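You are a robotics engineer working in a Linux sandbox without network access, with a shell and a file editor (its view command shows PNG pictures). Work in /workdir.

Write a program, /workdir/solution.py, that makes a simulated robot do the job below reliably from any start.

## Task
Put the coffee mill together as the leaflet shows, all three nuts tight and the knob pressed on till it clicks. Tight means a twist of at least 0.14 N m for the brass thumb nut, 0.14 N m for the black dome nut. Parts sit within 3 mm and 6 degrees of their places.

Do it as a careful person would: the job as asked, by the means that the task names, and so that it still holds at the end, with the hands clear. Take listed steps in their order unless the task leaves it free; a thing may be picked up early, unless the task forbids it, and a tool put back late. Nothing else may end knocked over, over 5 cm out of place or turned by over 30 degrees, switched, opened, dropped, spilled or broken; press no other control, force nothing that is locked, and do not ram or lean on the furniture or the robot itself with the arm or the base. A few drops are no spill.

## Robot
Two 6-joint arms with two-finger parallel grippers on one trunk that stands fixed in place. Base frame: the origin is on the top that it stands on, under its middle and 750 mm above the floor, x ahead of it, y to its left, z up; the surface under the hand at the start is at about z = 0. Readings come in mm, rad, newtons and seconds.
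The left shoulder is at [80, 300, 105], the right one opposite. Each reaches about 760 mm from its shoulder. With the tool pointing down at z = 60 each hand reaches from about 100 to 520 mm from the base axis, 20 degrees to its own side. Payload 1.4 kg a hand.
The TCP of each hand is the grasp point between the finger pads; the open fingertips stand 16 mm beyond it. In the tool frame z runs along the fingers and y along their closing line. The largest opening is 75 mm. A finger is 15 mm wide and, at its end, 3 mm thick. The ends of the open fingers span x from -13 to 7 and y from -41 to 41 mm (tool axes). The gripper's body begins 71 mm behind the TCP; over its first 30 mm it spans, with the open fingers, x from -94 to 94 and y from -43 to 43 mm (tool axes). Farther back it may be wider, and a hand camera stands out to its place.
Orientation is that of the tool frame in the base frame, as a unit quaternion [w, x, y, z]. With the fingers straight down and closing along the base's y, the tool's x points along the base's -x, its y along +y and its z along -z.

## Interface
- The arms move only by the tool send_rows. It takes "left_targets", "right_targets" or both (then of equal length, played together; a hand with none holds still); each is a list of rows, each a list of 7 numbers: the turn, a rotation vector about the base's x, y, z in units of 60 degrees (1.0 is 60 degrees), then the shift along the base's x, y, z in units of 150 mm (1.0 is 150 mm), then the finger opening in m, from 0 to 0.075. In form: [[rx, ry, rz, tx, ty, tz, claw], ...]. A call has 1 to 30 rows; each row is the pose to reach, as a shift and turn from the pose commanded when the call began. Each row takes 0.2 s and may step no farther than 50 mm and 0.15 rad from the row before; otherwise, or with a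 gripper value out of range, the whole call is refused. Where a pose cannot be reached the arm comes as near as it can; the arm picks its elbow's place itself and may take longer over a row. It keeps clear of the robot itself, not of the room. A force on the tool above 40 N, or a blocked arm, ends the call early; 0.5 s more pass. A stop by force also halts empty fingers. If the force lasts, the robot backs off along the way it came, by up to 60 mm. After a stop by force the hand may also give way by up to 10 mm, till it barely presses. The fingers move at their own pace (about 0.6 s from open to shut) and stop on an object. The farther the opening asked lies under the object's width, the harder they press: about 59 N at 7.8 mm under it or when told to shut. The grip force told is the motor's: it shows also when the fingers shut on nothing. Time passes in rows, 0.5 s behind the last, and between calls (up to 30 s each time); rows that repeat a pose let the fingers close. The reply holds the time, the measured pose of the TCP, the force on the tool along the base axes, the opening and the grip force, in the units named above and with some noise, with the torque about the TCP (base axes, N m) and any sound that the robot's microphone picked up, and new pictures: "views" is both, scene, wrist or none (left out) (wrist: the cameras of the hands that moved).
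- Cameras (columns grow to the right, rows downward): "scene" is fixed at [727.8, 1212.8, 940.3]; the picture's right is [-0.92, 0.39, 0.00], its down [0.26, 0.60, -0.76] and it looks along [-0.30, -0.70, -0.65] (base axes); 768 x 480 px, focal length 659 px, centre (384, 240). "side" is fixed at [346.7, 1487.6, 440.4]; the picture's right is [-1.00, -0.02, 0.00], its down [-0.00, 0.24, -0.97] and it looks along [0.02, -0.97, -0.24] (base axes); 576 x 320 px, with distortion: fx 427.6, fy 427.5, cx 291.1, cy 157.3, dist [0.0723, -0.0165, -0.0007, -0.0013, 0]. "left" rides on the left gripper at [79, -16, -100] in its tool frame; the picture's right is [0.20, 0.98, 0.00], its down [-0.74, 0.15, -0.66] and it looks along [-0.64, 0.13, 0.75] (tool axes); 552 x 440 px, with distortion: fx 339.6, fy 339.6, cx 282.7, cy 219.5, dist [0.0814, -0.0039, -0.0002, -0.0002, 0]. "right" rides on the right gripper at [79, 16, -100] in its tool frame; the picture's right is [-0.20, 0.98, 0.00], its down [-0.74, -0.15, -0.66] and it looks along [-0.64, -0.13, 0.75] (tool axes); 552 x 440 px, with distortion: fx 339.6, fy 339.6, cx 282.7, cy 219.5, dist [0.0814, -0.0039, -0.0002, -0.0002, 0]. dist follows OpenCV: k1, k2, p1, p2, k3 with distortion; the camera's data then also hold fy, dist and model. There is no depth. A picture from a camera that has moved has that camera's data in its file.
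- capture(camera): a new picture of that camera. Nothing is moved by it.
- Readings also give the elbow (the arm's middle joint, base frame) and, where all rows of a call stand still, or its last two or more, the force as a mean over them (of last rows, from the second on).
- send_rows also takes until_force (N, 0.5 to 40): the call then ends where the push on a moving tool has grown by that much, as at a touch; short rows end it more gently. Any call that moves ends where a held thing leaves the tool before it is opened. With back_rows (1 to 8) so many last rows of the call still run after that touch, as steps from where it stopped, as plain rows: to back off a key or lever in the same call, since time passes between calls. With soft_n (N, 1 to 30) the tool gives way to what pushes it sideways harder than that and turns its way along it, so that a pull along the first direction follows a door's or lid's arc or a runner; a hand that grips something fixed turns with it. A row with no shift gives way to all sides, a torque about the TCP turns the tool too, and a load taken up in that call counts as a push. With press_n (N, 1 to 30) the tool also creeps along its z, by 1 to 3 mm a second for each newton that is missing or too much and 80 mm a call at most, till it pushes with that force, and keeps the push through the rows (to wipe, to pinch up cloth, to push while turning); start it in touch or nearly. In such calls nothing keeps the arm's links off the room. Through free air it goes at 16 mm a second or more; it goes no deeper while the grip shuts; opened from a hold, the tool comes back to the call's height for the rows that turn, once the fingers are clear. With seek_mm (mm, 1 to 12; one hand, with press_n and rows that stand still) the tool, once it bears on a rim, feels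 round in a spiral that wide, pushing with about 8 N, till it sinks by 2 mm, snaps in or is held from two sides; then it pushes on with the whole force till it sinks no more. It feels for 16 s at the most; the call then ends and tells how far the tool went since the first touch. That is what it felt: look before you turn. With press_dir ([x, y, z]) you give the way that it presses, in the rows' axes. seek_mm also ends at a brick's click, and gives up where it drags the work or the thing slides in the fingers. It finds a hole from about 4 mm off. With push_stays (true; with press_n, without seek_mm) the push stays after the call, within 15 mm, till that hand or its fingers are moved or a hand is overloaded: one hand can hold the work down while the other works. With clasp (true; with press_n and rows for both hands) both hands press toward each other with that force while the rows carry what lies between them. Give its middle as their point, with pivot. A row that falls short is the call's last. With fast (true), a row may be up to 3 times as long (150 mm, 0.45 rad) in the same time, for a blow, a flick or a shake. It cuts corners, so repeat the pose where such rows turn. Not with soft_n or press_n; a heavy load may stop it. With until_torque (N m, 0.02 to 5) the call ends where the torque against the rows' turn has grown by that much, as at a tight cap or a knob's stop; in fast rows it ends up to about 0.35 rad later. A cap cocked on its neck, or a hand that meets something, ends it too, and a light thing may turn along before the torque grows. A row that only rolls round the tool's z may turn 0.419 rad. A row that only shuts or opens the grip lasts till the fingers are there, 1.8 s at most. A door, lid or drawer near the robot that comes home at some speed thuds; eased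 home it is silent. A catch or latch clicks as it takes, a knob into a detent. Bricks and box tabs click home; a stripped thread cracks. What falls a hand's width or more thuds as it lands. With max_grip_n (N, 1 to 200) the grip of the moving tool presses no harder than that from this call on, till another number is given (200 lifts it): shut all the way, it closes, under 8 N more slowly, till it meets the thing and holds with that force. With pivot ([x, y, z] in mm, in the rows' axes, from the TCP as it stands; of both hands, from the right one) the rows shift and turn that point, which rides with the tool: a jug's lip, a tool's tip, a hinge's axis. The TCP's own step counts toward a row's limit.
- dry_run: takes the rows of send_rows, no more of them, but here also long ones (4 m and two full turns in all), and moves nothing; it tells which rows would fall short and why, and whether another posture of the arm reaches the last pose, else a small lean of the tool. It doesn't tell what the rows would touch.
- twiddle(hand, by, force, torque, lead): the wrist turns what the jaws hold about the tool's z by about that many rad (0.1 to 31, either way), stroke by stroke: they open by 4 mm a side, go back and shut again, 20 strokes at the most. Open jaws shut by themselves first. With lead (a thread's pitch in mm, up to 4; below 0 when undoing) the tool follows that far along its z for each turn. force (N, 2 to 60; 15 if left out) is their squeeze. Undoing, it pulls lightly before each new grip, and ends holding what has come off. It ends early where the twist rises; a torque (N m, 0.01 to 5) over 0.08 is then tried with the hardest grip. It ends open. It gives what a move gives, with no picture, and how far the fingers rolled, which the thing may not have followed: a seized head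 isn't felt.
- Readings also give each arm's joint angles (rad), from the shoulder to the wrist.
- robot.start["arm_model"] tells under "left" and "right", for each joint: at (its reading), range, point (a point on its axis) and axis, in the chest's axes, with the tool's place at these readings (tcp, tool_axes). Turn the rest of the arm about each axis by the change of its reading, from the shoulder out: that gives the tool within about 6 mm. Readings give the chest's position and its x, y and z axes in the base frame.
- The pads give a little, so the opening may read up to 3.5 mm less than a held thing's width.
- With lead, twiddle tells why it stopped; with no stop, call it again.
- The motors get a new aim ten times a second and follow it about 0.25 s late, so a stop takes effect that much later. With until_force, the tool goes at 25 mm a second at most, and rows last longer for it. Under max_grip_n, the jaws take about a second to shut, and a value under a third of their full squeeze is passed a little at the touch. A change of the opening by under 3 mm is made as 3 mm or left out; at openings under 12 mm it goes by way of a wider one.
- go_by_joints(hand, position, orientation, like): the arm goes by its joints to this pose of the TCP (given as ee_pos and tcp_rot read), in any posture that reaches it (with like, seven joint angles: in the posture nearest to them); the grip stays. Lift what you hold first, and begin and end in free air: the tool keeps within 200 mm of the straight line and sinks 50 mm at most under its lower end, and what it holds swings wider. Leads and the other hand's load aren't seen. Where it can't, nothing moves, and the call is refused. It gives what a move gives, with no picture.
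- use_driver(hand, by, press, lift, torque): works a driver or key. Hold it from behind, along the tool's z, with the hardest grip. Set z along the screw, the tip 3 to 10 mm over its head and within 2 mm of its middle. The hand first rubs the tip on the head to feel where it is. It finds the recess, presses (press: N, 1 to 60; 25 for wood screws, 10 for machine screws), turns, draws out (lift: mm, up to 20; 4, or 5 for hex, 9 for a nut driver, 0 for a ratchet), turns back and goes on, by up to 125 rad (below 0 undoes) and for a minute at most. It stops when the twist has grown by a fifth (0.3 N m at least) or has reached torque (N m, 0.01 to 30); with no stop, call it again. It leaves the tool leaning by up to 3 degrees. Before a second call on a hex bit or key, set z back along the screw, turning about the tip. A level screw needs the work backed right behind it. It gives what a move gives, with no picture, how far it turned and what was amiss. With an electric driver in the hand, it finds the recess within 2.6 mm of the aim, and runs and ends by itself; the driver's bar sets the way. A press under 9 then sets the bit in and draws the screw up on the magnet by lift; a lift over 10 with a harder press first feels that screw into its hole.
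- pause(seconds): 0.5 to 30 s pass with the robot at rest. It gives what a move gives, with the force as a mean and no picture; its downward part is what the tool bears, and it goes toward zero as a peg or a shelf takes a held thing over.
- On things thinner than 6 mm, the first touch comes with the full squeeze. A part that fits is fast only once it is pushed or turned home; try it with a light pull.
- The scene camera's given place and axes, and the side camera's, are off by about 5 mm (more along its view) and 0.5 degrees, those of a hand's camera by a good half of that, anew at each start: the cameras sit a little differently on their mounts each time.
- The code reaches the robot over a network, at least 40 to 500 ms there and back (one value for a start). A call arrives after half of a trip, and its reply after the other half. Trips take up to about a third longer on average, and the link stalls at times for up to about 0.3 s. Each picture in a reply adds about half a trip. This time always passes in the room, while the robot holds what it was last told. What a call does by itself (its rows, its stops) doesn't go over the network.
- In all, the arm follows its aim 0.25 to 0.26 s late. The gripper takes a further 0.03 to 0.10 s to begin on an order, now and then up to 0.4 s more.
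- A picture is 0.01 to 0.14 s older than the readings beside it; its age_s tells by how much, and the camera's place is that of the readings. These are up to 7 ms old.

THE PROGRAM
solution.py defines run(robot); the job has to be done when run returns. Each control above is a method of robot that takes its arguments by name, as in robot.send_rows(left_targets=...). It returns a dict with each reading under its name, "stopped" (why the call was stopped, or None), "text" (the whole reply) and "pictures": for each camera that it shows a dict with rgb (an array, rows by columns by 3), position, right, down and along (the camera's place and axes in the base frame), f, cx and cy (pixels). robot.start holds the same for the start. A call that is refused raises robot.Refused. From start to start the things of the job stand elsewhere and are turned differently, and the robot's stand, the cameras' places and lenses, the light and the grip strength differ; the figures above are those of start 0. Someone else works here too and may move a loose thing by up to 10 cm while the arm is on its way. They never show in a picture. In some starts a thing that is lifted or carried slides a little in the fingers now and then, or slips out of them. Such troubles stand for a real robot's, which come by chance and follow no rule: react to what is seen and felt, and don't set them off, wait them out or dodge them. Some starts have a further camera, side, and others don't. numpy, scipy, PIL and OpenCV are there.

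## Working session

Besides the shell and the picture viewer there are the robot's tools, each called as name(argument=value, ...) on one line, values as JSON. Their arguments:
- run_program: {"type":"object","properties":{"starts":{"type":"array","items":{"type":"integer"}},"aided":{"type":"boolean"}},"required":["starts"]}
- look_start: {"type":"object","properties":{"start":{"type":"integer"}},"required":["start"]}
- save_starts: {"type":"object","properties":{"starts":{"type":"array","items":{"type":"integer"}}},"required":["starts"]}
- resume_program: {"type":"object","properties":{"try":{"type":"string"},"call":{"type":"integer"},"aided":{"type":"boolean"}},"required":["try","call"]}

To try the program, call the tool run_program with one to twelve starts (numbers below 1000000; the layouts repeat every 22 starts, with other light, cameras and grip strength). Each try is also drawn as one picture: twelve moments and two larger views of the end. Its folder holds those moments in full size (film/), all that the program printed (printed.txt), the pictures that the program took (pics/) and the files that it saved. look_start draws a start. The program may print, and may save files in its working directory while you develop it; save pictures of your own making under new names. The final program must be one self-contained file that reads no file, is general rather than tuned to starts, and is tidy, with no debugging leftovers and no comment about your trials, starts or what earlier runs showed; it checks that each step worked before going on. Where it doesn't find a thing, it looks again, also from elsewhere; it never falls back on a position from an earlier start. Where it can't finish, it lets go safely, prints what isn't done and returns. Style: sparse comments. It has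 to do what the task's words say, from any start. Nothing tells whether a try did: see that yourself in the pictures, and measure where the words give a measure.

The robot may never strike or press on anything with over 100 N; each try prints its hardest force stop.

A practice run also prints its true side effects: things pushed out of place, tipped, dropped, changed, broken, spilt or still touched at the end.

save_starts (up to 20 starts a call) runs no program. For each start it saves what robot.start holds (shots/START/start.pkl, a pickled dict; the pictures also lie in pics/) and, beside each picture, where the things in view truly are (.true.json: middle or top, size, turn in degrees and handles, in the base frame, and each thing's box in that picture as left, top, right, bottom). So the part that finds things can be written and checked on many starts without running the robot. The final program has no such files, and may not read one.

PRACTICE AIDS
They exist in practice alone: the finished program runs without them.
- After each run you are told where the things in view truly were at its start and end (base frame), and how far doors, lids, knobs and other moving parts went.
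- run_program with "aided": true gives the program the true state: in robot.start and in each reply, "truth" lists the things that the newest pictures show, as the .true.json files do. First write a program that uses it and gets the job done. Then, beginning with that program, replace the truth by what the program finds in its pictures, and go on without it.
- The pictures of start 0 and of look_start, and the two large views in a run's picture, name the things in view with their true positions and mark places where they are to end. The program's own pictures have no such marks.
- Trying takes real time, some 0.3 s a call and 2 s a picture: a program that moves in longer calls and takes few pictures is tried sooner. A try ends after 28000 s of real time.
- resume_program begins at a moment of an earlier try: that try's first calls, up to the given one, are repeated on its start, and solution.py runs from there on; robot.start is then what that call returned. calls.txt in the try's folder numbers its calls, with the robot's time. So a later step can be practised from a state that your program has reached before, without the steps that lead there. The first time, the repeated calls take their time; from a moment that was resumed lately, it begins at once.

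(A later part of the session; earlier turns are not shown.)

```bash
cd /workdir; cat src/80_handling.py; cat dev/lg.sh dev/tb.sh
```

```text
# ---------------------------------------------------------------- fitting a held part

SPOTS = np.array([(x, y) for x in np.arange(-4, 4.1, 0.25) for y in np.arange(-4, 4.1, 0.25)])


class Fitting:
    """A held part on its way to its seat. Heights and offsets count from the seat, in its frame."""

    def __init__(self, world, move, seat=None):
        self.world, self.arm, self.thing, self.goal = world, move.arm, move.thing, move.goal
        self.seat = seat or SEATS[self.thing.name]
        self.parent, self.depth = world[self.seat.parent], 9.0 if self.seat.level else 4.5
        self.spot, self.turn, self.doubt, self.drift = vec(*self.seat.spot), 0.0, 1.0, np.zeros(2)
        self.swings, self.misses = self.parent.name == "crank", []

    def offset(self):
        return twist(self.parent.T @ self.goal @ self.seat.frame, self.thing.T @ self.seat.frame)

    def tool_at(self, height, spot=None, turn=0.0):
        place = flat(*(self.spot if spot is None else spot), self.turn + turn, height)
        return self.parent.T @ self.goal @ self.seat.frame @ place @ inv(self.thing.node.T @ self.seat.frame)

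    def joints(self, height, spot=None, rise=0.0, turn=0.0):
        q = self.arm.nearest(lifted(self.tool_at(height, spot, turn), rise), 10 if height > self.seat.clear else 5)
        if q is None:
            raise Stuck(f"the {self.thing.name} cannot be brought to its place")
        return q

    def look(self, keenly=False, across=False, touch=None):
        """Refine where the part and its seat are, also by the height of a touch. Gives whether each showed."""
        world, before, seen = self.world, self.offset()[:2], None
        if self.swings:
            world.belief.loosen(self.parent.node, spread(0, (0, 0, 2)))
        if across:
            point = apply(self.thing.T @ self.seat.frame, -2 * UP)
            seen = True, world.watch_across(self.arm, self.parent, point)
        else:
            seen = world.watch(self.arm, self.parent, keenly or self.swings)
        if touch is not None and -0.7 * self.depth < self.offset()[2] - touch < 3:
            U = (self.parent.tool() @ (self.goal @ self.seat.frame)).inverse() @ self.thing.tool() @ self.seat.frame
            world.belief.tell(U, pose(U.T[:3, 3] * (1, 1, 0) + touch * UP, U.T[:3, :3]), (FREE, FREE, 0.5), FREE)
        self.misses = [spot + self.offset()[:2] - before for spot in self.misses]
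        return seen

    def sink(self, height):
        """Aim the part at a height. Gives the height that it comes to."""
        now = self.offset()[2]
        self.arm.follow([self.joints(h) for h in np.linspace(now, height, 2 + int(abs(now - height) / 5))[1:]], 6)
        return self.offset()[2]

    def peck(self, gate):
        """Try the likeliest spots on a rim in turn till the part sinks."""
        centre, play = vec(*self.seat.spot), self.seat.play
        spots = SPOTS * (1, 0.3 if self.seat.level else 1) + centre
        prior, near = (1 + np.sum(SPOTS ** 2, 1) / (4 * self.doubt ** 2)) ** -3, cdist(spots, spots) < play + 0.3
        for n in range(7):
            if self.swings and n:
                self.look()
            self.misses.append(self.offset()[:2])
            chance = prior * np.prod(1 - 0.8 * np.exp(-(cdist(spots, self.misses) / play) ** 4), 1)
            spot = spots[np.argmax(near @ chance)]
            path = [self.joints(gate + h * self.depth, spot - self.drift) for h in (0.55, 0.55, -0.2, -1)]
            self.arm.follow([self.joints(gate + 0.55 * self.depth, self.offset()[:2])] + path)
            offset = self.offset()
            self.drift += 0.4 * (offset[:2] - spot)
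            if offset[2] < gate - 0.4 * self.depth:
                self.spot = offset[:2]
                return True
        return False

    def rub(self, gate):
        """Slide and twirl a part that is already caught on the spindle to and fro, under a light push."""
        arm, point = self.arm, self.thing.node.T[:3, 3]
        twirl = (11 if self.thing.name == "crank" else 3) * DEG
        for way in self.world.rng.uniform(0, PI) + vec(0, 1.9, 0.9, 2.6, 1.4):
            spot, rows = self.offset()[:2], []
            for push, turn in zip((1, 1, 0, -0.4, -0.7, -1, -1, 0, 0.4, 0.7, 1, 0), (1, 1, 0, -1, -1, 0) * 2):
                q = self.joints(gate - 0.3, spot, turn=turn * twirl)
                rows.append(q + arm.yielded(q, 3 * push * rz(way)[:, 0] - 2 * UP, point))
            arm.play(rows)
            if self.offset()[2] < gate - 1.6:
                self.spot = self.offset()[:2] / 2
                return True
        return False

    def pass_gate(self, gate):
        arm, above, self.misses = self.arm, gate + 0.7 * self.depth, []
        caught = self.seat.parent == "spindle" and gate < self.seat.gates[0]
        if self.offset()[2] > above + 2:
            arm.line(self.tool_at(above), 10)
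            self.look()
        square = caught and self.thing.name == "crank"
        for n, self.turn in enumerate(vec(*(0, 25, -25, 0, 45) if square else (0, 0, 1, -1, 0)) * DEG + self.turn):
            if self.offset()[2] > gate + 1:
                arm.settle(self.tool_at(min(above, self.offset()[2])), 0.6,
                           (self.thing.node.T @ self.seat.frame)[:3, 3], counts=(1, 1, 1 if self.seat.level else 0.2))
            if self.sink(gate - self.depth) < gate - 0.45 * self.depth:
                return True
            self.look(touch=gate)
            if self.offset()[2] < gate - 0.7 * self.depth:
                return True
            if caught and self.rub(gate) or not square and self.peck(gate):
                return True
            self.doubt *= 1.2
            arm.follow([self.joints(above, self.offset()[:2])])
            self.look(across=n % 2 == 0 and n < 4 and not caught)
        return False

    def lower(self, wary=False):
        """Bring the part in as far as it goes by itself; if wary, after a look from the side."""
        seat, arm = self.seat, self.arm
        self.world.travel(arm, self.joints(seat.clear + 8, rise=RISE * seat.level))
        seen = self.look(keenly=True)
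        if (wary or not all(seen)) and not self.look(across=True)[1] and not seen[1]:
            self.world.confirm(arm, self.parent)
        if seat.level:
            arm.line(self.tool_at(seat.clear + 10))
            self.look()
        if not all(map(self.pass_gate, seat.gates)):
            return False
        if seat.level:
            self.sink(seat.rest)
            arm.line(self.tool_at(seat.rest, (0, -1)), 6)
            return self.offset()[2] < seat.rest + 12
        sunk = any(self.sink(seat.rest - k * self.depth) < seat.rest + 2 for k in (0.9, 2))
        if self.swings:
            self.look()
        return sunk and norm(self.offset()[:2]) < 5.5

    def withdraw(self):
        self.sink(self.seat.clear + 8)

    def press(self):
        """Push straight down, harder step by step, till the part clicks home."""
        arm, point, trim = self.arm, self.thing.node.T[:3, 3], np.zeros(6)
        self.spot = self.offset()[:2]
        for force in range(4, 37, 4):
            if self.snapped():
                break
            if self.offset()[2] < -6:
                self.withdraw()
                self.parent.lose(self.parent.middle)
                raise Stuck(f"the {self.thing.name} has missed its seat")
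            q = self.joints(self.offset()[2])
            trim += 0.6 * (q - arm.q)
            arm.play([q + trim + arm.yielded(q, -force * UP, point)], 10)
        arm.play([arm.q], 12)

    def snapped(self):
        return "snap" in self.arm.heard or "click" in self.arm.heard


# ---------------------------------------------------------------- turning a nut

TWIST = 0.2
PITCH = 1.0


class Turning:
    """Strokes of a hand about a nut's axis. Turns count anticlockwise; a tightening stroke goes from hi to lo."""

    def __init__(self, world, thing, arm, G, stroke, post):
        self.world, self.thing, self.arm, self.G, (self.hi, self.lo), self.post = world, thing, arm, G, stroke, post
        self.seat, self.width = SEATS[thing.name], HOLDS[thing.kind][0].width
        self.opening, self.at, self.height = self.width + 12, self.hi, 0.0
        self.place = np.add(self.seat.place, UP * POCKET * (thing.name == "dome"))

    def tool_at(self, turn, height=0.0):
        return self.world["body"].T @ pose(self.place + (max(self.height - 2, 0) + height) * UP, rz(turn)) @ self.G

    def arc(self, start, end, height=0.0, pace=0.25):
        turns = np.linspace(start, end, 1 + math.ceil(abs(end - start) / pace))[1:]
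        path = [self.arm.nearest(self.tool_at(turn, height), 3) for turn in turns]
        if any(q is None for q in path):
            raise Stuck(f"the {self.thing.name} cannot be turned")
        return path

    def enter(self):
        arm, world = self.arm, self.world
        world.open(arm, self.opening)
        for within, height, self.at in itertools.product((0, 12), (34, 26), np.linspace(self.hi, self.lo, 6)):
            T = self.tool_at(self.at, height)
            q = arm.nearest(T, within) if within else arm.solve(T)
            if q is not None and world.room(arm, [q], self.opening) > 2:
                break
        world.travel(arm, q)
        if not world.watch(arm, self.thing, True)[1]:
            world.confirm(arm, self.thing)
        self.height = np.clip(self.thing.node.T[2, 3] - self.seat.place[2], 0, self.seat.rest)
        arm.line(self.tool_at(self.at), within=12)
        world.watch(arm, self.thing)

    def grip(self, turn, force):
        """Go to a turn with open fingers and shut them on the nut; higher up if they catch what is under it."""
        arm = self.arm
        for _ in range(3):
            back = [arm.aim] + (self.arc(self.at, turn) or [arm.nearest(self.tool_at(turn), 20)])
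            if not arm.send(back + back[-1:] * 2, [self.opening] * (len(back) + 1) + [0], fast=True, max_grip_n=force):
                raise Stuck(f"the {arm.name} hand is held up")
            self.at = turn
            if arm.width < self.width - 4:
                break
            if arm.width < self.width + 0.55:
                return
            self.height = max(self.height, 2) + 2
        self.thing.lose(self.thing.middle)
        raise Stuck(f"the fingers have lost the {self.thing.name}")

    def stroke(self, start, end, force, pace=0.25, torque=None):
        """Turn the nut from start to end with this grip. False if the twist stopped the hand."""
        arm, middle = self.arm, (start + end) / 2
        self.grip(start, force)
        turn = self.arc(start, end, -1.0, pace)[:30]
        whole = arm.send(turn, fast=pace > 0.14, **({"until_torque": torque} if torque else {}))
        self.at = middle + rotvec(arm.T[:3, :3] @ self.tool_at(middle)[:3, :3].T)[2]
        self.height -= PITCH * (start - self.at) / (2 * PI)
        return whole or arm.width < self.width - 4

    def tighten(self):
        """Run the nut down in a light grip, then turn it slowly in a firm one till the twist keeps stopping it."""
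        strokes, stops = math.ceil(8 * 2 * PI / (self.hi - self.lo)), 0
        for _ in range(strokes):
            if not self.stroke(self.hi, self.lo, 15, torque=0.1):
                break
        for _ in range(strokes + 8):
            stops = 0 if self.stroke(self.hi, self.lo, 200, 0.12, TWIST) else stops + 1
            if stops > 2 and self.hi - self.at < 70 * DEG:
                return True
        return False

    def turn_by(self, angle):
        for part in np.diff(np.linspace(0, angle, 1 + math.ceil(abs(angle) / (self.hi - self.lo)))):
            start = min(max(self.at, self.lo - min(part, 0)), self.hi - max(part, 0))
            self.stroke(start, start + part, 27)
        self.arm.jaws(self.opening)

    def leave(self):
        self.arm.jaws(self.opening)
        self.world.rise(self.arm, 32)


#!/bin/bash
# lg.sh run start n [all]
f=runs/$(printf %03d $1)_start$2/log.txt
if [ -n "$4" ]; then sed '/^Traceback/,$d' $f; else sed '/^Traceback/,$d' $f | grep -v "^   see.* s0"; fi | cut -c1-200 | tail -${3:-20}
sed -n '/^Traceback/,$p' $f | grep -E "^  File|Stuck|Error|Slipped" | sed -E 's/.*in //' | grep -v "^g$" | tr '\n' ' '; echo
#!/bin/bash
# tb.sh run start n-th-trouble lines-before
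f=runs/$(printf %03d $1)_start$2/log.txt
grep -v "^   see.* s0" $f | sed -E 's/ *stops so far.*//; s/the commanded pose is now the measured one//; s/np.float64//g; s/approached as far as the arm can: //' | grep -vE "^  #.* w [0-9.]+ [0-9.]+ *$" | awk -v n=$3 '{print} /^!! TROUBLE/{k++; if(k==n) exit}' | tail -${4:-8} | cut -c1-${5:-250}
```

```bash
cd /workdir; cat src/75_planning.py
```

```text
# ---------------------------------------------------------------- where parts are held and where they belong

TURNS = np.arange(24) * PI / 12


class Hold:
    """Where an upright part is pinched: fingertips down to `level`, across `width`, first opened by `gap` more.
    With a gap below zero the fingers go into a hollow and spread. A `spare` hold is for carrying only."""

    def __init__(self, level, width, headings=TURNS / DEG, at=(0, 0), gap=20, leans=range(-132, 133, 6), spare=False,
                 frame=np.eye(4)):
        self.level, self.width, self.at, self.spare, self.frame = level, width, at, spare, frame
        self.opening, self.shut = width + gap, 0.0 if gap > 0 else OPEN
        self.tools = [self.tool(heading * DEG, lean * DEG) for heading in headings for lean in leans]

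    def tool(self, heading, lean):
        R = hand_turn(heading, lean)
        p = vec(*self.at, 0) - R @ PAD
        p[2] = self.level - min(R[2] @ (x, 0, TIP) for x in (-5.4, 5.9))
        return self.frame @ pose(p, R)


class Seat:
    """Where a part belongs on its parent. Along z of `frame` it is free above `clear`, may catch at the
    `gates` and comes to rest or is let go at `rest`."""

    def __init__(self, parent, place, gates, clear, play, rest=0.0, lean=46, frame=np.eye(4), spot=(0, 0)):
        self.parent, self.place, self.gates, self.clear, self.play = parent, place, gates, clear, play
        self.rest, self.lean, self.frame, self.spot = rest, lean * DEG, frame, spot
        self.level = frame[2, 2] < 0.5

    def way(self, home):
        poses = [home @ self.frame @ pose((*self.spot, h)) @ inv(self.frame) for h in (self.rest, self.clear + 8)]
        return poses + [lifted(poses[-1], RISE)] * int(self.level)


RISE = 45.0
LYING = pose(R=[(0, 0, -1), (-1, 0, 0), (0, 1, 0)])
ACROSS = [h + d for h in (0, 180) for d in (0, 15, -15, 30, -30)]
HOLDS = {
    "body": [Hold(64, 28, gap=-16, leans=(16, 22, 28))],
    "drawer": [Hold(31, 7.9, (0, 180), (0, -3.95), 12)] + [
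        Hold(22, 4.9, (90, 270), (x, 45), spare=True) for x in (-42, 42)],
    "ring": [Hold(14, 41.7, [h + d for h in (0, 180) for d in range(-45, 46, 15)])],
    "spindle": [Hold(50, 9.8)],
    "hopper": [Hold(36.5, 18.8, ACROSS, gap=16)] + [
        Hold(36.5, 3.1, (a - 90, a + 90), 38.5 * rz(a * DEG)[:2, 0], 16, range(30, 61, 6), True)
        for a in (25, 40, 55, 125, 140, 155, 205, 220, 235, 305, 320, 335)],
    "nut": [Hold(4.5, 21.5, gap=16)],
    "lid": [Hold(7, 29.8)],
    "wheel": [Hold(1.5, 39)],
    "crank": [Hold(1, 23.3, (0, 15, -15, 180, 165, 195), gap=16), Hold(11, 5.9, at=(CRANK, 0), spare=True)] + [
        Hold(1, 14, (0, 180), (x, 0), 16, spare=True) for x in (35, 58)],
    "dome": [Hold(2.5, 21.4)],
    "knob": [Hold(22, 28.6), Hold(-6, 40, (0, 180), (0, 20), 16, range(-42, 49, 6), True, LYING)],
}
PUSHER = Hold(13, 0, (), (0, -31))
SEATS = {
    "drawer": Seat("body", (0, FRONT, SILL), [107.4], 109, 1.5, 38, 31, frame=pose((0, 107.35, 0)) @ FORWARD, spot=(0, 4.5)),
    "ring": Seat("body", (0, 0, POCKET), [14], 14, 1.0, 6),
    "spindle": Seat("body", (0, 0, POCKET), [8], 30, 0.6),
    "hopper": Seat("body", (0, 0, PLATE), [54.5, 41.9, 33.5, 17, 8], 91, 0.8),
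    "nut 1": Seat("body", (STUD, STUD, PLATE + EAR), [12.5], 13, 0.8, 6.3),
    "nut 2": Seat("body", (-STUD, -STUD, PLATE + EAR), [12.5], 13, 0.8, 6.3),
    "lid": Seat("spindle", (0, 0, 60), [45, 32.4, 24], 45, 0.6),
    "wheel": Seat("spindle", (0, 0, 74), [31, 18.4, 10], 31, 0.8),
    "crank": Seat("spindle", (0, 0, 84), [21, 8.4], 21, 0.6),
    "dome": Seat("spindle", (0, 0, 91.4), [13.6], 14, 0.8, 6.7),
    "knob": Seat("crank", (CRANK, 0, 7.4), [15.8], 16, 0.6, 10, 31),
}
STAND = Seat("block", (0, 0, 14), [8], 10, 0.6)
LOOSE = {"spindle": spread(0.3, (0.3, 0.3, 12)), "crank": about((19, 0, 0), spread(0.8, (2, 4, 5)))}
FOOT = (-70, -70), (70, 70)
LANE = (-52, -212), (52, -65)


class Move:
    """An arm, how it holds a thing (G: the tool in the thing's axes) and the pose that the thing is to get."""

    def __init__(self, arm, thing, hold, G, goal):
        self.arm, self.thing, self.hold, self.G, self.goal = arm, thing, hold, G, goal


def filled(P):
    """Points all over the convex figure that the points P span on the table."""
    corners = P[ConvexHull(P[:, :2]).vertices, :2]
    rim = np.vstack([np.linspace(a, b, math.ceil(norm(b - a) / 10), endpoint=False)
                     for a, b in zip(corners, np.roll(corners, -1, 0))])
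    rim = rim[np.unique(np.round(rim / 7), axis=0, return_index=True)[1]]
    return np.vstack([rim.mean(0) + (rim[::k] - rim.mean(0)) * s for k, s in ((1, 1), (2, 0.65), (4, 0.3))])


def corners_of(rectangle):
    return np.array([(x, y, 0) for x, _ in rectangle for _, y in rectangle], float)


def gaps(poses, rectangle, P):
    """For each pose, how far the points P stay outside a rectangle in its axes."""
    Q = (P - poses[:, None, :2, 3]) @ poses[:, :2, :2]
    return np.linalg.norm(np.maximum(np.maximum(rectangle[0] - Q, Q - rectangle[1]), 0), axis=2).min(1)


def longest_run(good):
    """Indices of the longest unbroken stretch of a ring of flags, counting down."""
    n = len(good)
    runs = ([*itertools.takewhile(lambda i: good[i], ((k - j) % n for j in range(n)))] for k in range(n))
    return max(runs, key=len)


class Planner:
    def __init__(self, world):
        self.world, self.site, self.whim, self.shunned = world, None, 0.0, []
        self.holds = {kind: [hold for hold in holds for _ in hold.tools] for kind, holds in HOLDS.items()}
        self.tools = {kind: np.array([G for hold in holds for G in hold.tools]) for kind, holds in HOLDS.items()}
        self.spare = {kind: np.array([hold.spare for hold in holds]) for kind, holds in self.holds.items()}
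        self.feet = np.vstack([circle(r, 40, *a.base[:2, 3]) for a in world.arms for r in (100, 60)] + [circle(60, 30)])

    def on_table(self, poses, rectangle):
        P = (poses[:, None, :2, :2] @ corners_of(rectangle)[:, :2, None])[..., 0] + poses[:, None, :2, 3]
        return np.all(self.world.beyond_table(P) < 10, 1)

    def outline(self, thing):
        return filled(apply(thing.T, thing.solid.hull))

    def home(self, name, site=None):
        """Where a part will be, with the body at its site and the crank as the leaflet has it."""
        if name == "body":
            return self.site if site is None else site
        return self.home(SEATS[name].parent, site) @ pose(SEATS[name].place)

    def homes(self, thing):
        seat, turns = SEATS[thing.name], thing.solid.turns or 24
        parent = self.world[seat.parent]
        T = parent.T @ pose(seat.place) if parent.done else self.home(thing.name)
        turns = (4 if parent.done else 24) if thing.name == "crank" else turns
        return [T @ flat(0, 0, 2 * PI * k / turns) for k in range(turns)]

    # ------------------------------------------------------------ carrying a part

    def ease(self, arm, thing, ways, seat=None, grips=slice(None)):
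        """The cost of each grip (columns) for taking a thing through each list of poses (rows)."""
        ways, tools = np.asarray(ways), self.tools[thing.kind][grips]
        if len(ways) > 1 and len(ways) * len(tools) > 20000:
            return np.vstack([self.ease(arm, thing, half, seat, grips) for half in np.array_split(ways, 2)])
        T = ways[:, :, None] @ tools
        lean, spare = np.arccos(np.clip(-T[..., 2, 2], -1, 1)), self.spare[thing.kind][grips]
        camera = T[..., :3, :] @ (87, 0, -107, 1) - arm.base[:3, 3] * (1, 1, 0)
        fine = (lean < seat.lean) & ~spare if seat else lean < 62 * DEG
        fine &= (np.abs(T[..., 2, 1]) < 0.2) & (T[..., 2, :] @ (-94, 0, -62, 1) > 2) & (camera[..., 2] > 21)
        fine &= np.hypot(camera[..., 0], camera[..., 1]) > 85
        cost = np.full(fine.shape, np.inf)
        cost[fine] = arm.strain(arm.backward(T[fine])) + 0.6 * lean[fine] ** 2
        return cost.max(1) + 0.5 * spare

    def passage(self, arm, thing, way, grip, obstacles):
        """Joint values for a grip along a list of poses, if the open hand has room there; else None."""
        G, opening = self.tools[thing.kind][grip], self.holds[thing.kind][grip].opening
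        path = [arm.solve(T @ G, 0.03) for T in [way[0], lifted(way[0], 15), *way[1:]]]
        if any(q is None for q in path) or self.world.room(arm, path, opening, None, obstacles, -2, True) < 0.5:
            return None
        if thing.name != "body" and self.world.room(arm, path[:2], opening, None, [(thing.solid, way[0])], -2, True) < -0.5:
            return None
        return path

    def takes(self, arm, thing, skip=(), most=40):
        """The easiest grips by which an arm can take a thing where it lies: {grip: (cost, joint values)}."""
        way = [thing.T, lifted(thing.T, self.rise(thing))]
        cost, obstacles = self.ease(arm, thing, [way])[0], self.world.obstacles(skip=[thing, *skip])
        cost, found = cost + self.whim * self.world.rng.random(len(cost)), {}
        for grip in np.argsort(cost)[:np.isfinite(cost).sum()]:
            path = self.passage(arm, thing, way, grip, obstacles) if len(found) < most else None
            if path:
                found[grip] = cost[grip], path
        return found

    def rise(self, thing):
        """How far a thing has to be lifted to come free."""
        seat = SEATS.get(thing.name)
        if seat and not seat.level and thing.parent is self.world[seat.parent]:
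            return max(20.0, seat.clear + 8 - (thing.node.T[2, 3] - seat.place[2]))
        return RISE

    def choose(self, thing, goals, ways, extra, seat=None):
        """The cheapest move that takes a thing through one of the ways."""
        options, obstacles = [], self.world.obstacles(skip=[thing])
        takes = {arm: self.takes(arm, thing, most=150) for arm in self.world.arms}
        for arm, found in takes.items():
            grips = list(found)
            cost = 2 * self.ease(arm, thing, ways, seat, grips) + [found[g][0] for g in grips] + extra[:, None]
            order = np.argsort(cost, None)[:min(1500, np.isfinite(cost).sum())]
            options += [(cost[k, n], arm, k, grips[n]) for k, n in zip(*np.unravel_index(order, cost.shape))]
        barred, best, least = set(), None, np.inf
        for cost, arm, k, grip in sorted(options, key=lambda o: o[0]):
            G, hold = self.tools[thing.kind][grip], self.holds[thing.kind][grip]
            key = arm, *np.round((ways[k][0] @ G)[:3].ravel() * 20)
            if cost >= least or key in barred or (arm, grip) in barred:
                continue
            path = self.passage(arm, thing, ways[k], grip, obstacles)
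            if path and seat:
                cost += max(10 - self.world.room(arm, path[:1], hold.opening, None, obstacles, -50, True), 0) / 4
                cost += 2 * sum(norm(twist(T, ways[k][0] @ G)[3:]) < 0.5 for T in self.shunned)
            if path and cost < least:
                if not arm.allowed(takes[arm][grip][1][::-1], hold.opening):
                    key = arm, grip
                elif arm.allowed(path[::-1], hold.opening):
                    best, least = Move(arm, thing, hold, G, goals[k]), cost
            barred.add(key)
        return best

    def to_seat(self, thing):
        seat, homes = SEATS[thing.name], self.homes(thing)
        extra = np.zeros(len(homes))
        if thing.name == "crank":
            toward = bearing(self.world.right.base[:3, 3] - homes[0][:3, 3])
            extra += [abs(wrap(yaw_of(T) - toward)) < 50 * DEG for T in homes]
        move = self.choose(thing, homes, np.array([seat.way(T) for T in homes]), extra, seat)
        if move:
            move.goal = inv(self.world[seat.parent].T) @ move.goal
        return move

    def to_spot(self, thing, shun=None):
        """A move to a free spot of the table from which the thing is easier to fit."""
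        world, seat = self.world, SEATS[thing.name]
        taken = [self.outline(t) for t in world.things.values() if t.known and t is not thing and not t.done]
        taken += [self.feet, filled(apply(self.site, corners_of(FOOT)))]
        if not world["drawer"].done and thing.name != "drawer":
            taken.append(filled(apply(self.site, corners_of(LANE) * (0.8, 1, 1))))
        if shun:
            taken += [circle(r, 30, *shun.middle[:2]) for r in (40, 80)]
        attitudes = [np.eye(4)] * (thing.name != "spindle")
        if tilt_of(thing.T) > 150 * DEG:
            attitudes = [thing.solid.resting(0, 0, ry(PI / 2))]
        elif tilt_of(thing.T) > 20 * DEG:
            attitudes.append(shifted(thing.T, thing.middle * (-1, -1, 0)))
        gives = {arm: self.ease(arm, thing, [seat.way(T) for T in self.homes(thing)], seat).min(0)
                 for arm in world.arms}
        goals, extra = [], []
        for attitude in attitudes:
            shape = apply(attitude, thing.solid.hull)[:, :2]
            rectangle = shape.min(0), shape.max(0)
            spots = np.array([flat(x, y, yaw) for x in range(60, 520, 30) for y in range(-210, 720, 30) for yaw in TURNS])
            spots = spots[self.on_table(spots, rectangle)]
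            gap = np.concatenate([gaps(s, rectangle, np.vstack(taken)) for s in np.array_split(spots, 12)])
            cost = (np.maximum(55 - gap, 0) / 30) ** 2 + np.linalg.norm(spots[:, :3, 3] - thing.middle, axis=1) / 1500
            ways = np.stack([spots @ attitude, lifted(spots @ attitude, RISE)], 1)[gap > 12]
            stands = tilt_of(attitude) < 20 * DEG
            promise = np.full(len(ways), np.inf)
            for arm, give in gives.items():
                then = 2 * give
                if not stands and goals:
                    some = np.array(goals[:400])
                    then = np.minimum(then, 3 + self.ease(arm, thing, np.stack([some, lifted(some, RISE)], 1)).min(0))
                grips = np.argsort(then)[:min(150 if stands else 400, np.isfinite(then).sum())]
                if len(grips) and len(ways):
                    promise = np.minimum(promise, (self.ease(arm, thing, ways, grips=grips) + then[grips]).min(1))
            cost = cost[gap > 12] + np.minimum(promise, 15) + 0.3 * world.rng.random(len(ways))
            cost[np.abs(ways[:, 0] - thing.T)[:, :3].reshape(-1, 12) @ np.tile((20, 20, 20, 1), 3) < 60] += 15
            best = np.argsort(cost)[:1200]
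            goals, extra = goals + list(ways[best, 0]), extra + list(cost[best])
        if not goals:
            return None
        ways = np.stack([goals, lifted(goals, RISE)], 1)
        return self.choose(thing, goals, ways, np.array(extra))

    def loose(self):
        return [t for t in self.world.things.values() if t.known and t.name in SEATS and not t.parent]

    def can_take(self, thing, skip):
        return any(arm.allowed(path[::-1], self.holds[thing.kind][grip].opening) for arm in self.world.arms
                   for grip, (_, path) in self.takes(arm, thing, skip, 12).items())

    def to_clear(self, thing, possible):
        """A move that takes away a neighbour without which something is possible."""
        near = [t for t in self.loose() if t is not thing and norm(t.middle - thing.middle) < 320]
        near.sort(key=lambda t: norm(t.middle - thing.middle))
        skips = [[t] for t in near] + [near[:n] for n in range(2, len(near) + 1)]
        for skip in skips if not possible(thing, ()) and possible(thing, near) else ():
            for other in skip if possible(thing, skip) else ():
                move = self.to_spot(other, thing)
                if move:
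                    return move
        return None

    # ------------------------------------------------------------ pushing a part

    def remoteness(self, point):
        return min(norm((point - arm.base[:3, 3])[:2]) for arm in self.world.arms)

    def slides(self, thing, skip):
        """Ways to push a thing over or to a better place, best first: direction, distance, the pusher's height."""
        world, outline, options = self.world, self.outline(thing), []
        if thing.name in ("hopper", "ring") and abs(thing.T[2, 2]) < 0.5:
            options.append((-1, -unit(thing.T[:3, 2] * (1, 1, 0)), 0.8 * thing.top, 0.72 * thing.top))
        others = [t for t in world.things.values() if t.known and not t.parent and t not in (thing, *skip)]
        taken = np.vstack([self.feet, *map(self.outline, others)])
        for way, far in itertools.product([rz(turn)[:, 0] for turn in TURNS], (45, 75, 110)):
            gap, end = [cdist(outline + way[:2] * d, taken).min() for d in np.linspace(0, far, 6)], shifted(thing.T, way * far)
            if min(gap[1:]) > min(gap[0] - 2, 12) and world.beyond_table(outline + way[:2] * far).max() < 10:
                cost = min(6, *(self.ease(arm, thing, [[end, lifted(end, RISE)]]).min() for arm in world.arms))
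                cost += (max(70 - gap[-1], 0) / 30) ** 2 + max(self.remoteness(thing.middle + way * far) - 500, 0) / 30
                options.append((cost + self.whim * world.rng.random(), way, far, 0.0))
        return [option[1:] for option in sorted(options, key=lambda o: o[0])]

    def pushers(self, thing, way, height):
        """Arms, openings and tool poses that put a fingertip, or the end of a held part, behind a thing."""
        world, sides = self.world, ConvexHull(self.outline(thing)).equations
        size = np.min(-(sides[:, :2] @ thing.middle[:2] + sides[:, 2]) / np.maximum(sides[:, :2] @ -way[:2], 1e-6))
        for arm, lean, bank, wide in itertools.product(world.arms, range(-18, 76, 3), (0, 90, -90), (False, True)):
            width, load = arm.width if arm.held else OPEN * wide, world.carried(arm)
            if wide and (load or not bank or lean < 40):
                continue
            R = hand_turn(bearing(thing.middle - arm.base[:3, 3]), lean * DEG, bank * DEG)
            P = apply(load[1], load[0].skin) if load else np.vstack([(SKIN + (0, width / 2, 0)) * (1, s, 1) for s in (1, -1)])
            P = P @ R.T
            for margin in (24, 16, 8):
                T = pose(thing.middle - way * (size + margin) - P[P[:, 2] < P[:, 2].min() + 2].mean(0), R)
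                T[2, 3] = height + 3 * bool(load) - P[:, 2].min()
                q = arm.solve(T, 0.01)
                if q is not None:
                    gap = world.room(arm, [q], width, load, [(thing.solid, thing.T)], -20, True)
                    yield abs(lean) - 0.5 * margin + 2 * max(5 - gap, 0) + width / 20, arm, width, T, size + margin

    def nudging(self, thing, skip=()):
        """An arm, its opening, a tool pose behind a thing and the push that makes it easier to take; or None."""
        world = self.world
        for way, far, height in self.slides(thing, skip)[:40]:
            for _, arm, width, T, lap in sorted(self.pushers(thing, way, height), key=lambda o: o[0])[:40]:
                poses = [lifted(T, RISE)] + [shifted(T, way * d) for d in np.linspace(0, lap + far, 6)]
                path, load = [arm.solve(P, 0.01) for P in poses], world.carried(arm)
                if all(q is not None for q in path) and world.room(arm, path, width, load, [], -2, True) > 0:
                    obstacles = world.obstacles(arm, [thing, *skip])
                    if world.room(arm, path, width, load, obstacles, -20, True) > 5 and arm.allowed(path, width):
                        return arm, width, T, way * (lap + far)
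        return None

    def pushing(self, drawer, only=None):
        """An arm and its tool poses (above, before the knob, with the drawer shut) to push the drawer in."""
        world, options = self.world, []
        home, obstacles = world["body"].T @ pose(SEATS["drawer"].place), world.obstacles(skip=[drawer])
        before = home @ pose((0, min(0, (inv(home) @ drawer.T)[1, 3]) - 12, 0))
        for arm, heading, lean in itertools.product([only] if only else world.arms, (0, PI), range(-24, 37, 6)):
            G = turned(PUSHER.tool(heading, lean * DEG), vec(10 * DEG, 0, 0), vec(0, -31, 13))
            poses = [lifted(before @ G, RISE), before @ G, home @ G]
            path = [arm.solve(T, 0.05) for T in poses]
            if all(q is not None for q in path) and world.room(arm, path, 0, None, obstacles, alone=True) > 2:
                options.append((max(arm.strain(q) for q in path) + (lean * DEG) ** 2, arm, poses))
        if not options:
            raise Stuck("the drawer cannot be pushed in")
        return min(options, key=lambda o: o[0])[1:]

    # ------------------------------------------------------------ turning a nut

    def mill(self, site, names=("body", "drawer", "spindle", "hopper")):
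        """What stands in the way of the hands once the mill is built up at a site."""
        world = self.world
        return ([(world[n].solid, self.home(n, site)) for n in names] +
                [(world[n].solid, world[n].T) for n in ("easel", "block") if world[n].known])

    def circles(self, arm, thing, axis, obstacles):
        """For some leans: the grip, and joint values at every turn about a nut where the open hand has room."""
        hold = HOLDS[thing.kind][0]
        for lean in (8, 16, 24, 32, 40):
            G, ring = lifted(hold.tool(0, lean * DEG), 2.5 * (thing.kind == "dome")), []
            for turn in np.arange(48) * PI / 24:
                q, above = (arm.solve(axis @ flat(0, 0, turn, height) @ G, 0.05) for height in (0, 8))
                free = q is not None and above is not None
                free = free and self.world.room(arm, [q], hold.width + 12, None, obstacles, alone=True) > 2
                ring.append(q if free else None)
            yield G, ring

    def posts(self, arm, axis, obstacles, crank):
        """Tool poses (outside, inside the crank's circle) in which shut fingers bar the crank's way."""
        toward = bearing(arm.base[:3, 3] - axis[:3, 3])
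        for side, lean in itertools.product(np.arange(-60, 61, 15) * DEG, (50 * DEG, 65 * DEG, 80 * DEG)):
            out, R = rz(toward + side)[:, 0], hand_turn(toward + side + PI, lean)
            poses = [pose(axis[:3, 3] + out * r - 24 * UP - R @ (5.9, 0, TIP), R) for r in (115, 70)]
            path = [arm.solve(T, 0.05) for T in poses]
            if crank is not None and abs(wrap(toward + side - crank)) < 25 * DEG or any(q is None for q in path):
                continue
            if self.world.room(arm, path, 0, None, obstacles, alone=True) > 8:
                yield poses, outer_balls(arm, path[1], 0), float(arm.strain(path[1]))

    def turning(self, thing, site, obstacles, crank=None):
        """How to turn a nut: (worth, arm, grip, stroke as (from, to), the other hand's post), or None."""
        axis, options = self.home(thing.name, site), []
        for arm in self.world.arms:
            if options and max(o[0] for o in options) > 90 * DEG:
                break
            posts, extra = [(None, None, 0)], []
            if thing.name == "dome":
                posts = list(self.posts(self.world.other(arm), axis, obstacles, crank))
                extra = [(self.world.solids["sweep"], self.home("crank", site))]
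            for G, ring in self.circles(arm, thing, axis, obstacles + extra) if posts else ():
                hands = [q is not None and outer_balls(arm, q, 35) for q in ring]
                for post, shape, strain in posts:
                    run = longest_run([h is not False and (post is None or apart(h, shape) > 16) for h in hands])
                    span = (len(run) - 1) * PI / 24
                    if span > 45 * DEG:
                        worth = min(span, 170 * DEG) + 0.8 * (-G[2, 2] - 1) - 0.2 * strain
                        options.append((worth, arm, G, (run[0] * PI / 24, run[0] * PI / 24 - span), post))
        return max(options, key=lambda o: o[0], default=None)

    # ------------------------------------------------------------ the body's site

    def level_way(self, arm, body, G, goal, obstacles):
        """Joint values that lift the body, carry it upright to a pose and hold it above that."""
        def polar(T):
            d = T[:3, 3] - arm.base[:3, 3]
            return vec(bearing(d), math.hypot(d[0], d[1]), wrap(yaw_of(T @ G @ pose(R=DOWN)) - bearing(d)))

        start, end, load = polar(body.T), polar(goal), (body, inv(G))
        n = 2 + int(np.abs((end - start) * (300, 1, 100)).max() / 15)
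        best, most = None, 8.0
        for bulge, rise in itertools.product((0, 50, -50, 100, 160), (60, 75, 45, 90, 32)):
            stations = start + np.outer(np.linspace(0, 1, n), end - start)
            stations[:, 1] += bulge * np.sin(np.linspace(0, PI, n))
            poses = (flat(*(arm.base[:2, 3] + far * rz(swing)[:2, 0]), swing + turn - yaw_of(G @ pose(R=DOWN)), rise)
                     for swing, far, turn in stations)
            path = list(itertools.takewhile(lambda q: q is not None, (arm.solve(T @ G, 0.03) for T in poses)))
            room = self.world.room(arm, path, 15, load, obstacles, alone=True) if len(path) == n else 0
            if room > 14:
                return path
            if room > most:
                best, most = path, room
        return best

    def to_site(self, site, skip=()):
        """A move of the body to a site, with its way; or None."""
        body = self.world["body"]
        obstacles = self.world.obstacles(skip=[body, *skip])
        for arm in self.world.arms:
            for grip in self.takes(arm, body, skip):
                G = self.tools["body"][grip]
                if self.passage(arm, body, [site, lifted(site, RISE)], grip, obstacles):
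                    move = Move(arm, body, HOLDS["body"][0], G, site)
                    move.path = self.level_way(arm, body, G, site, obstacles)
                    if move.path:
                        return move
        return None

    def in_the_way(self, sites, moved):
        """For each loose part, at which of the sites it would have to be cleared away, and how near it is."""
        for thing in self.loose():
            foot, lane = (gaps(sites, rectangle, self.outline(thing)) for rectangle in (FOOT, LANE))
            yield thing, moved & (foot < 22) | (lane < 10) & (thing.name != "drawer"), foot

    def workable(self, site):
        """Whether the steps that need most room can be done at a site."""
        world, obstacles = self.world, self.mill(site, ["body"])
        drawer, seat = world["drawer"], SEATS["drawer"]
        way = seat.way(self.home("drawer", site))
        if not any(self.passage(arm, drawer, way, grip, obstacles) for arm in world.arms
                   for grip in np.flatnonzero(np.isfinite(self.ease(arm, drawer, [way], seat)[0]))):
            return False
        plans = (self.turning(world[name], site, self.mill(site)) for name in ("dome", "nut 1", "nut 2"))
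        return all(plan and plan[0] > 65 * DEG for plan in plans)

    def choose_site(self):
        """Choose where the mill is built: both arms reach it there and the drawer has room to go in."""
        world, body, left = self.world, self.world["body"], self.world.left
        sites = np.array([flat(*body.T[:2, 3], yaw_of(body.T))] + [
            flat(*(left.base[:2, 3] + far * rz(swing * DEG)[:2, 0]), yaw)
            for far in range(240, 390, 20) for swing in range(-78, 19, 4) for yaw in TURNS])
        moved = np.arange(len(sites)) > 0
        cost = moved * 3 + np.linalg.norm(sites[:, :3, 3] - body.T[:3, 3], axis=1) / 400
        cost += (np.maximum(np.linalg.norm(sites[:, :3, 3] - world.right.base[:3, 3], axis=1) - 600, 0) / 90) ** 2
        cost += (np.maximum(275 - np.linalg.norm(sites[:, :2, 3] - left.base[:2, 3], axis=1), 0) / 35) ** 2
        fixed = np.vstack([self.feet] + [self.outline(world[n]) for n in ("easel", "block") if world[n].known])
        cost[(gaps(sites, LANE, fixed) < 10) | moved & ((gaps(sites, FOOT, fixed) < 22) | ~self.on_table(sites, FOOT))] = np.inf
        for thing, blocks, gap in self.in_the_way(sites, moved):
            cost += np.where(blocks, 2 + (thing.solid.radius > 60), np.maximum(45 - gap, 0) / 45)
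        sites, moved, cost = (a[np.isfinite(cost)] for a in (sites, moved, cost))
        for name, weight in (("drawer", 0.7), ("hopper", 0.3), ("knob", 0.7)):
            seat, thing = SEATS[name], world[name]
            ways = sites[:, None] @ np.array(seat.way(self.home(name, np.eye(4))))
            relays = [1.5 * np.isinf(self.ease(arm, thing, [[thing.T]])) * (name == "drawer") for arm in world.arms]
            cost += np.min([weight * self.ease(arm, thing, ways, seat) + relay + (arm is not left)
                            for arm, relay in zip(world.arms, relays)], (0, 2))
        lifts = [self.ease(arm, body, np.stack([sites, lifted(sites, RISE)], 1)) +
                 self.ease(arm, body, [[body.T, lifted(body.T, 32)]]) for arm in world.arms]
        cost += np.where(moved, 0.3 * np.min(lifts, (0, 2)), 0)
        for _ in range(40):
            k = np.argmin(cost)
            if not np.isfinite(cost[k]):
                break
            blockers = [thing for thing, blocks, _ in self.in_the_way(sites[[k]], moved[[k]]) if blocks[0]]
            alike = (np.linalg.norm(sites[:, :3, 3] - sites[k, :3, 3], axis=1) < 30) & (sites[:, :3, 0] @ sites[k, :3, 0] > 0.9)
            if (not moved[k] or self.to_site(sites[k], blockers)) and self.workable(sites[k]):
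                self.site = sites[k]
                return bool(moved[k])
            cost[alike] += 1.5
            cost[k] = np.inf
        raise Stuck("there is no room to build the mill")
```

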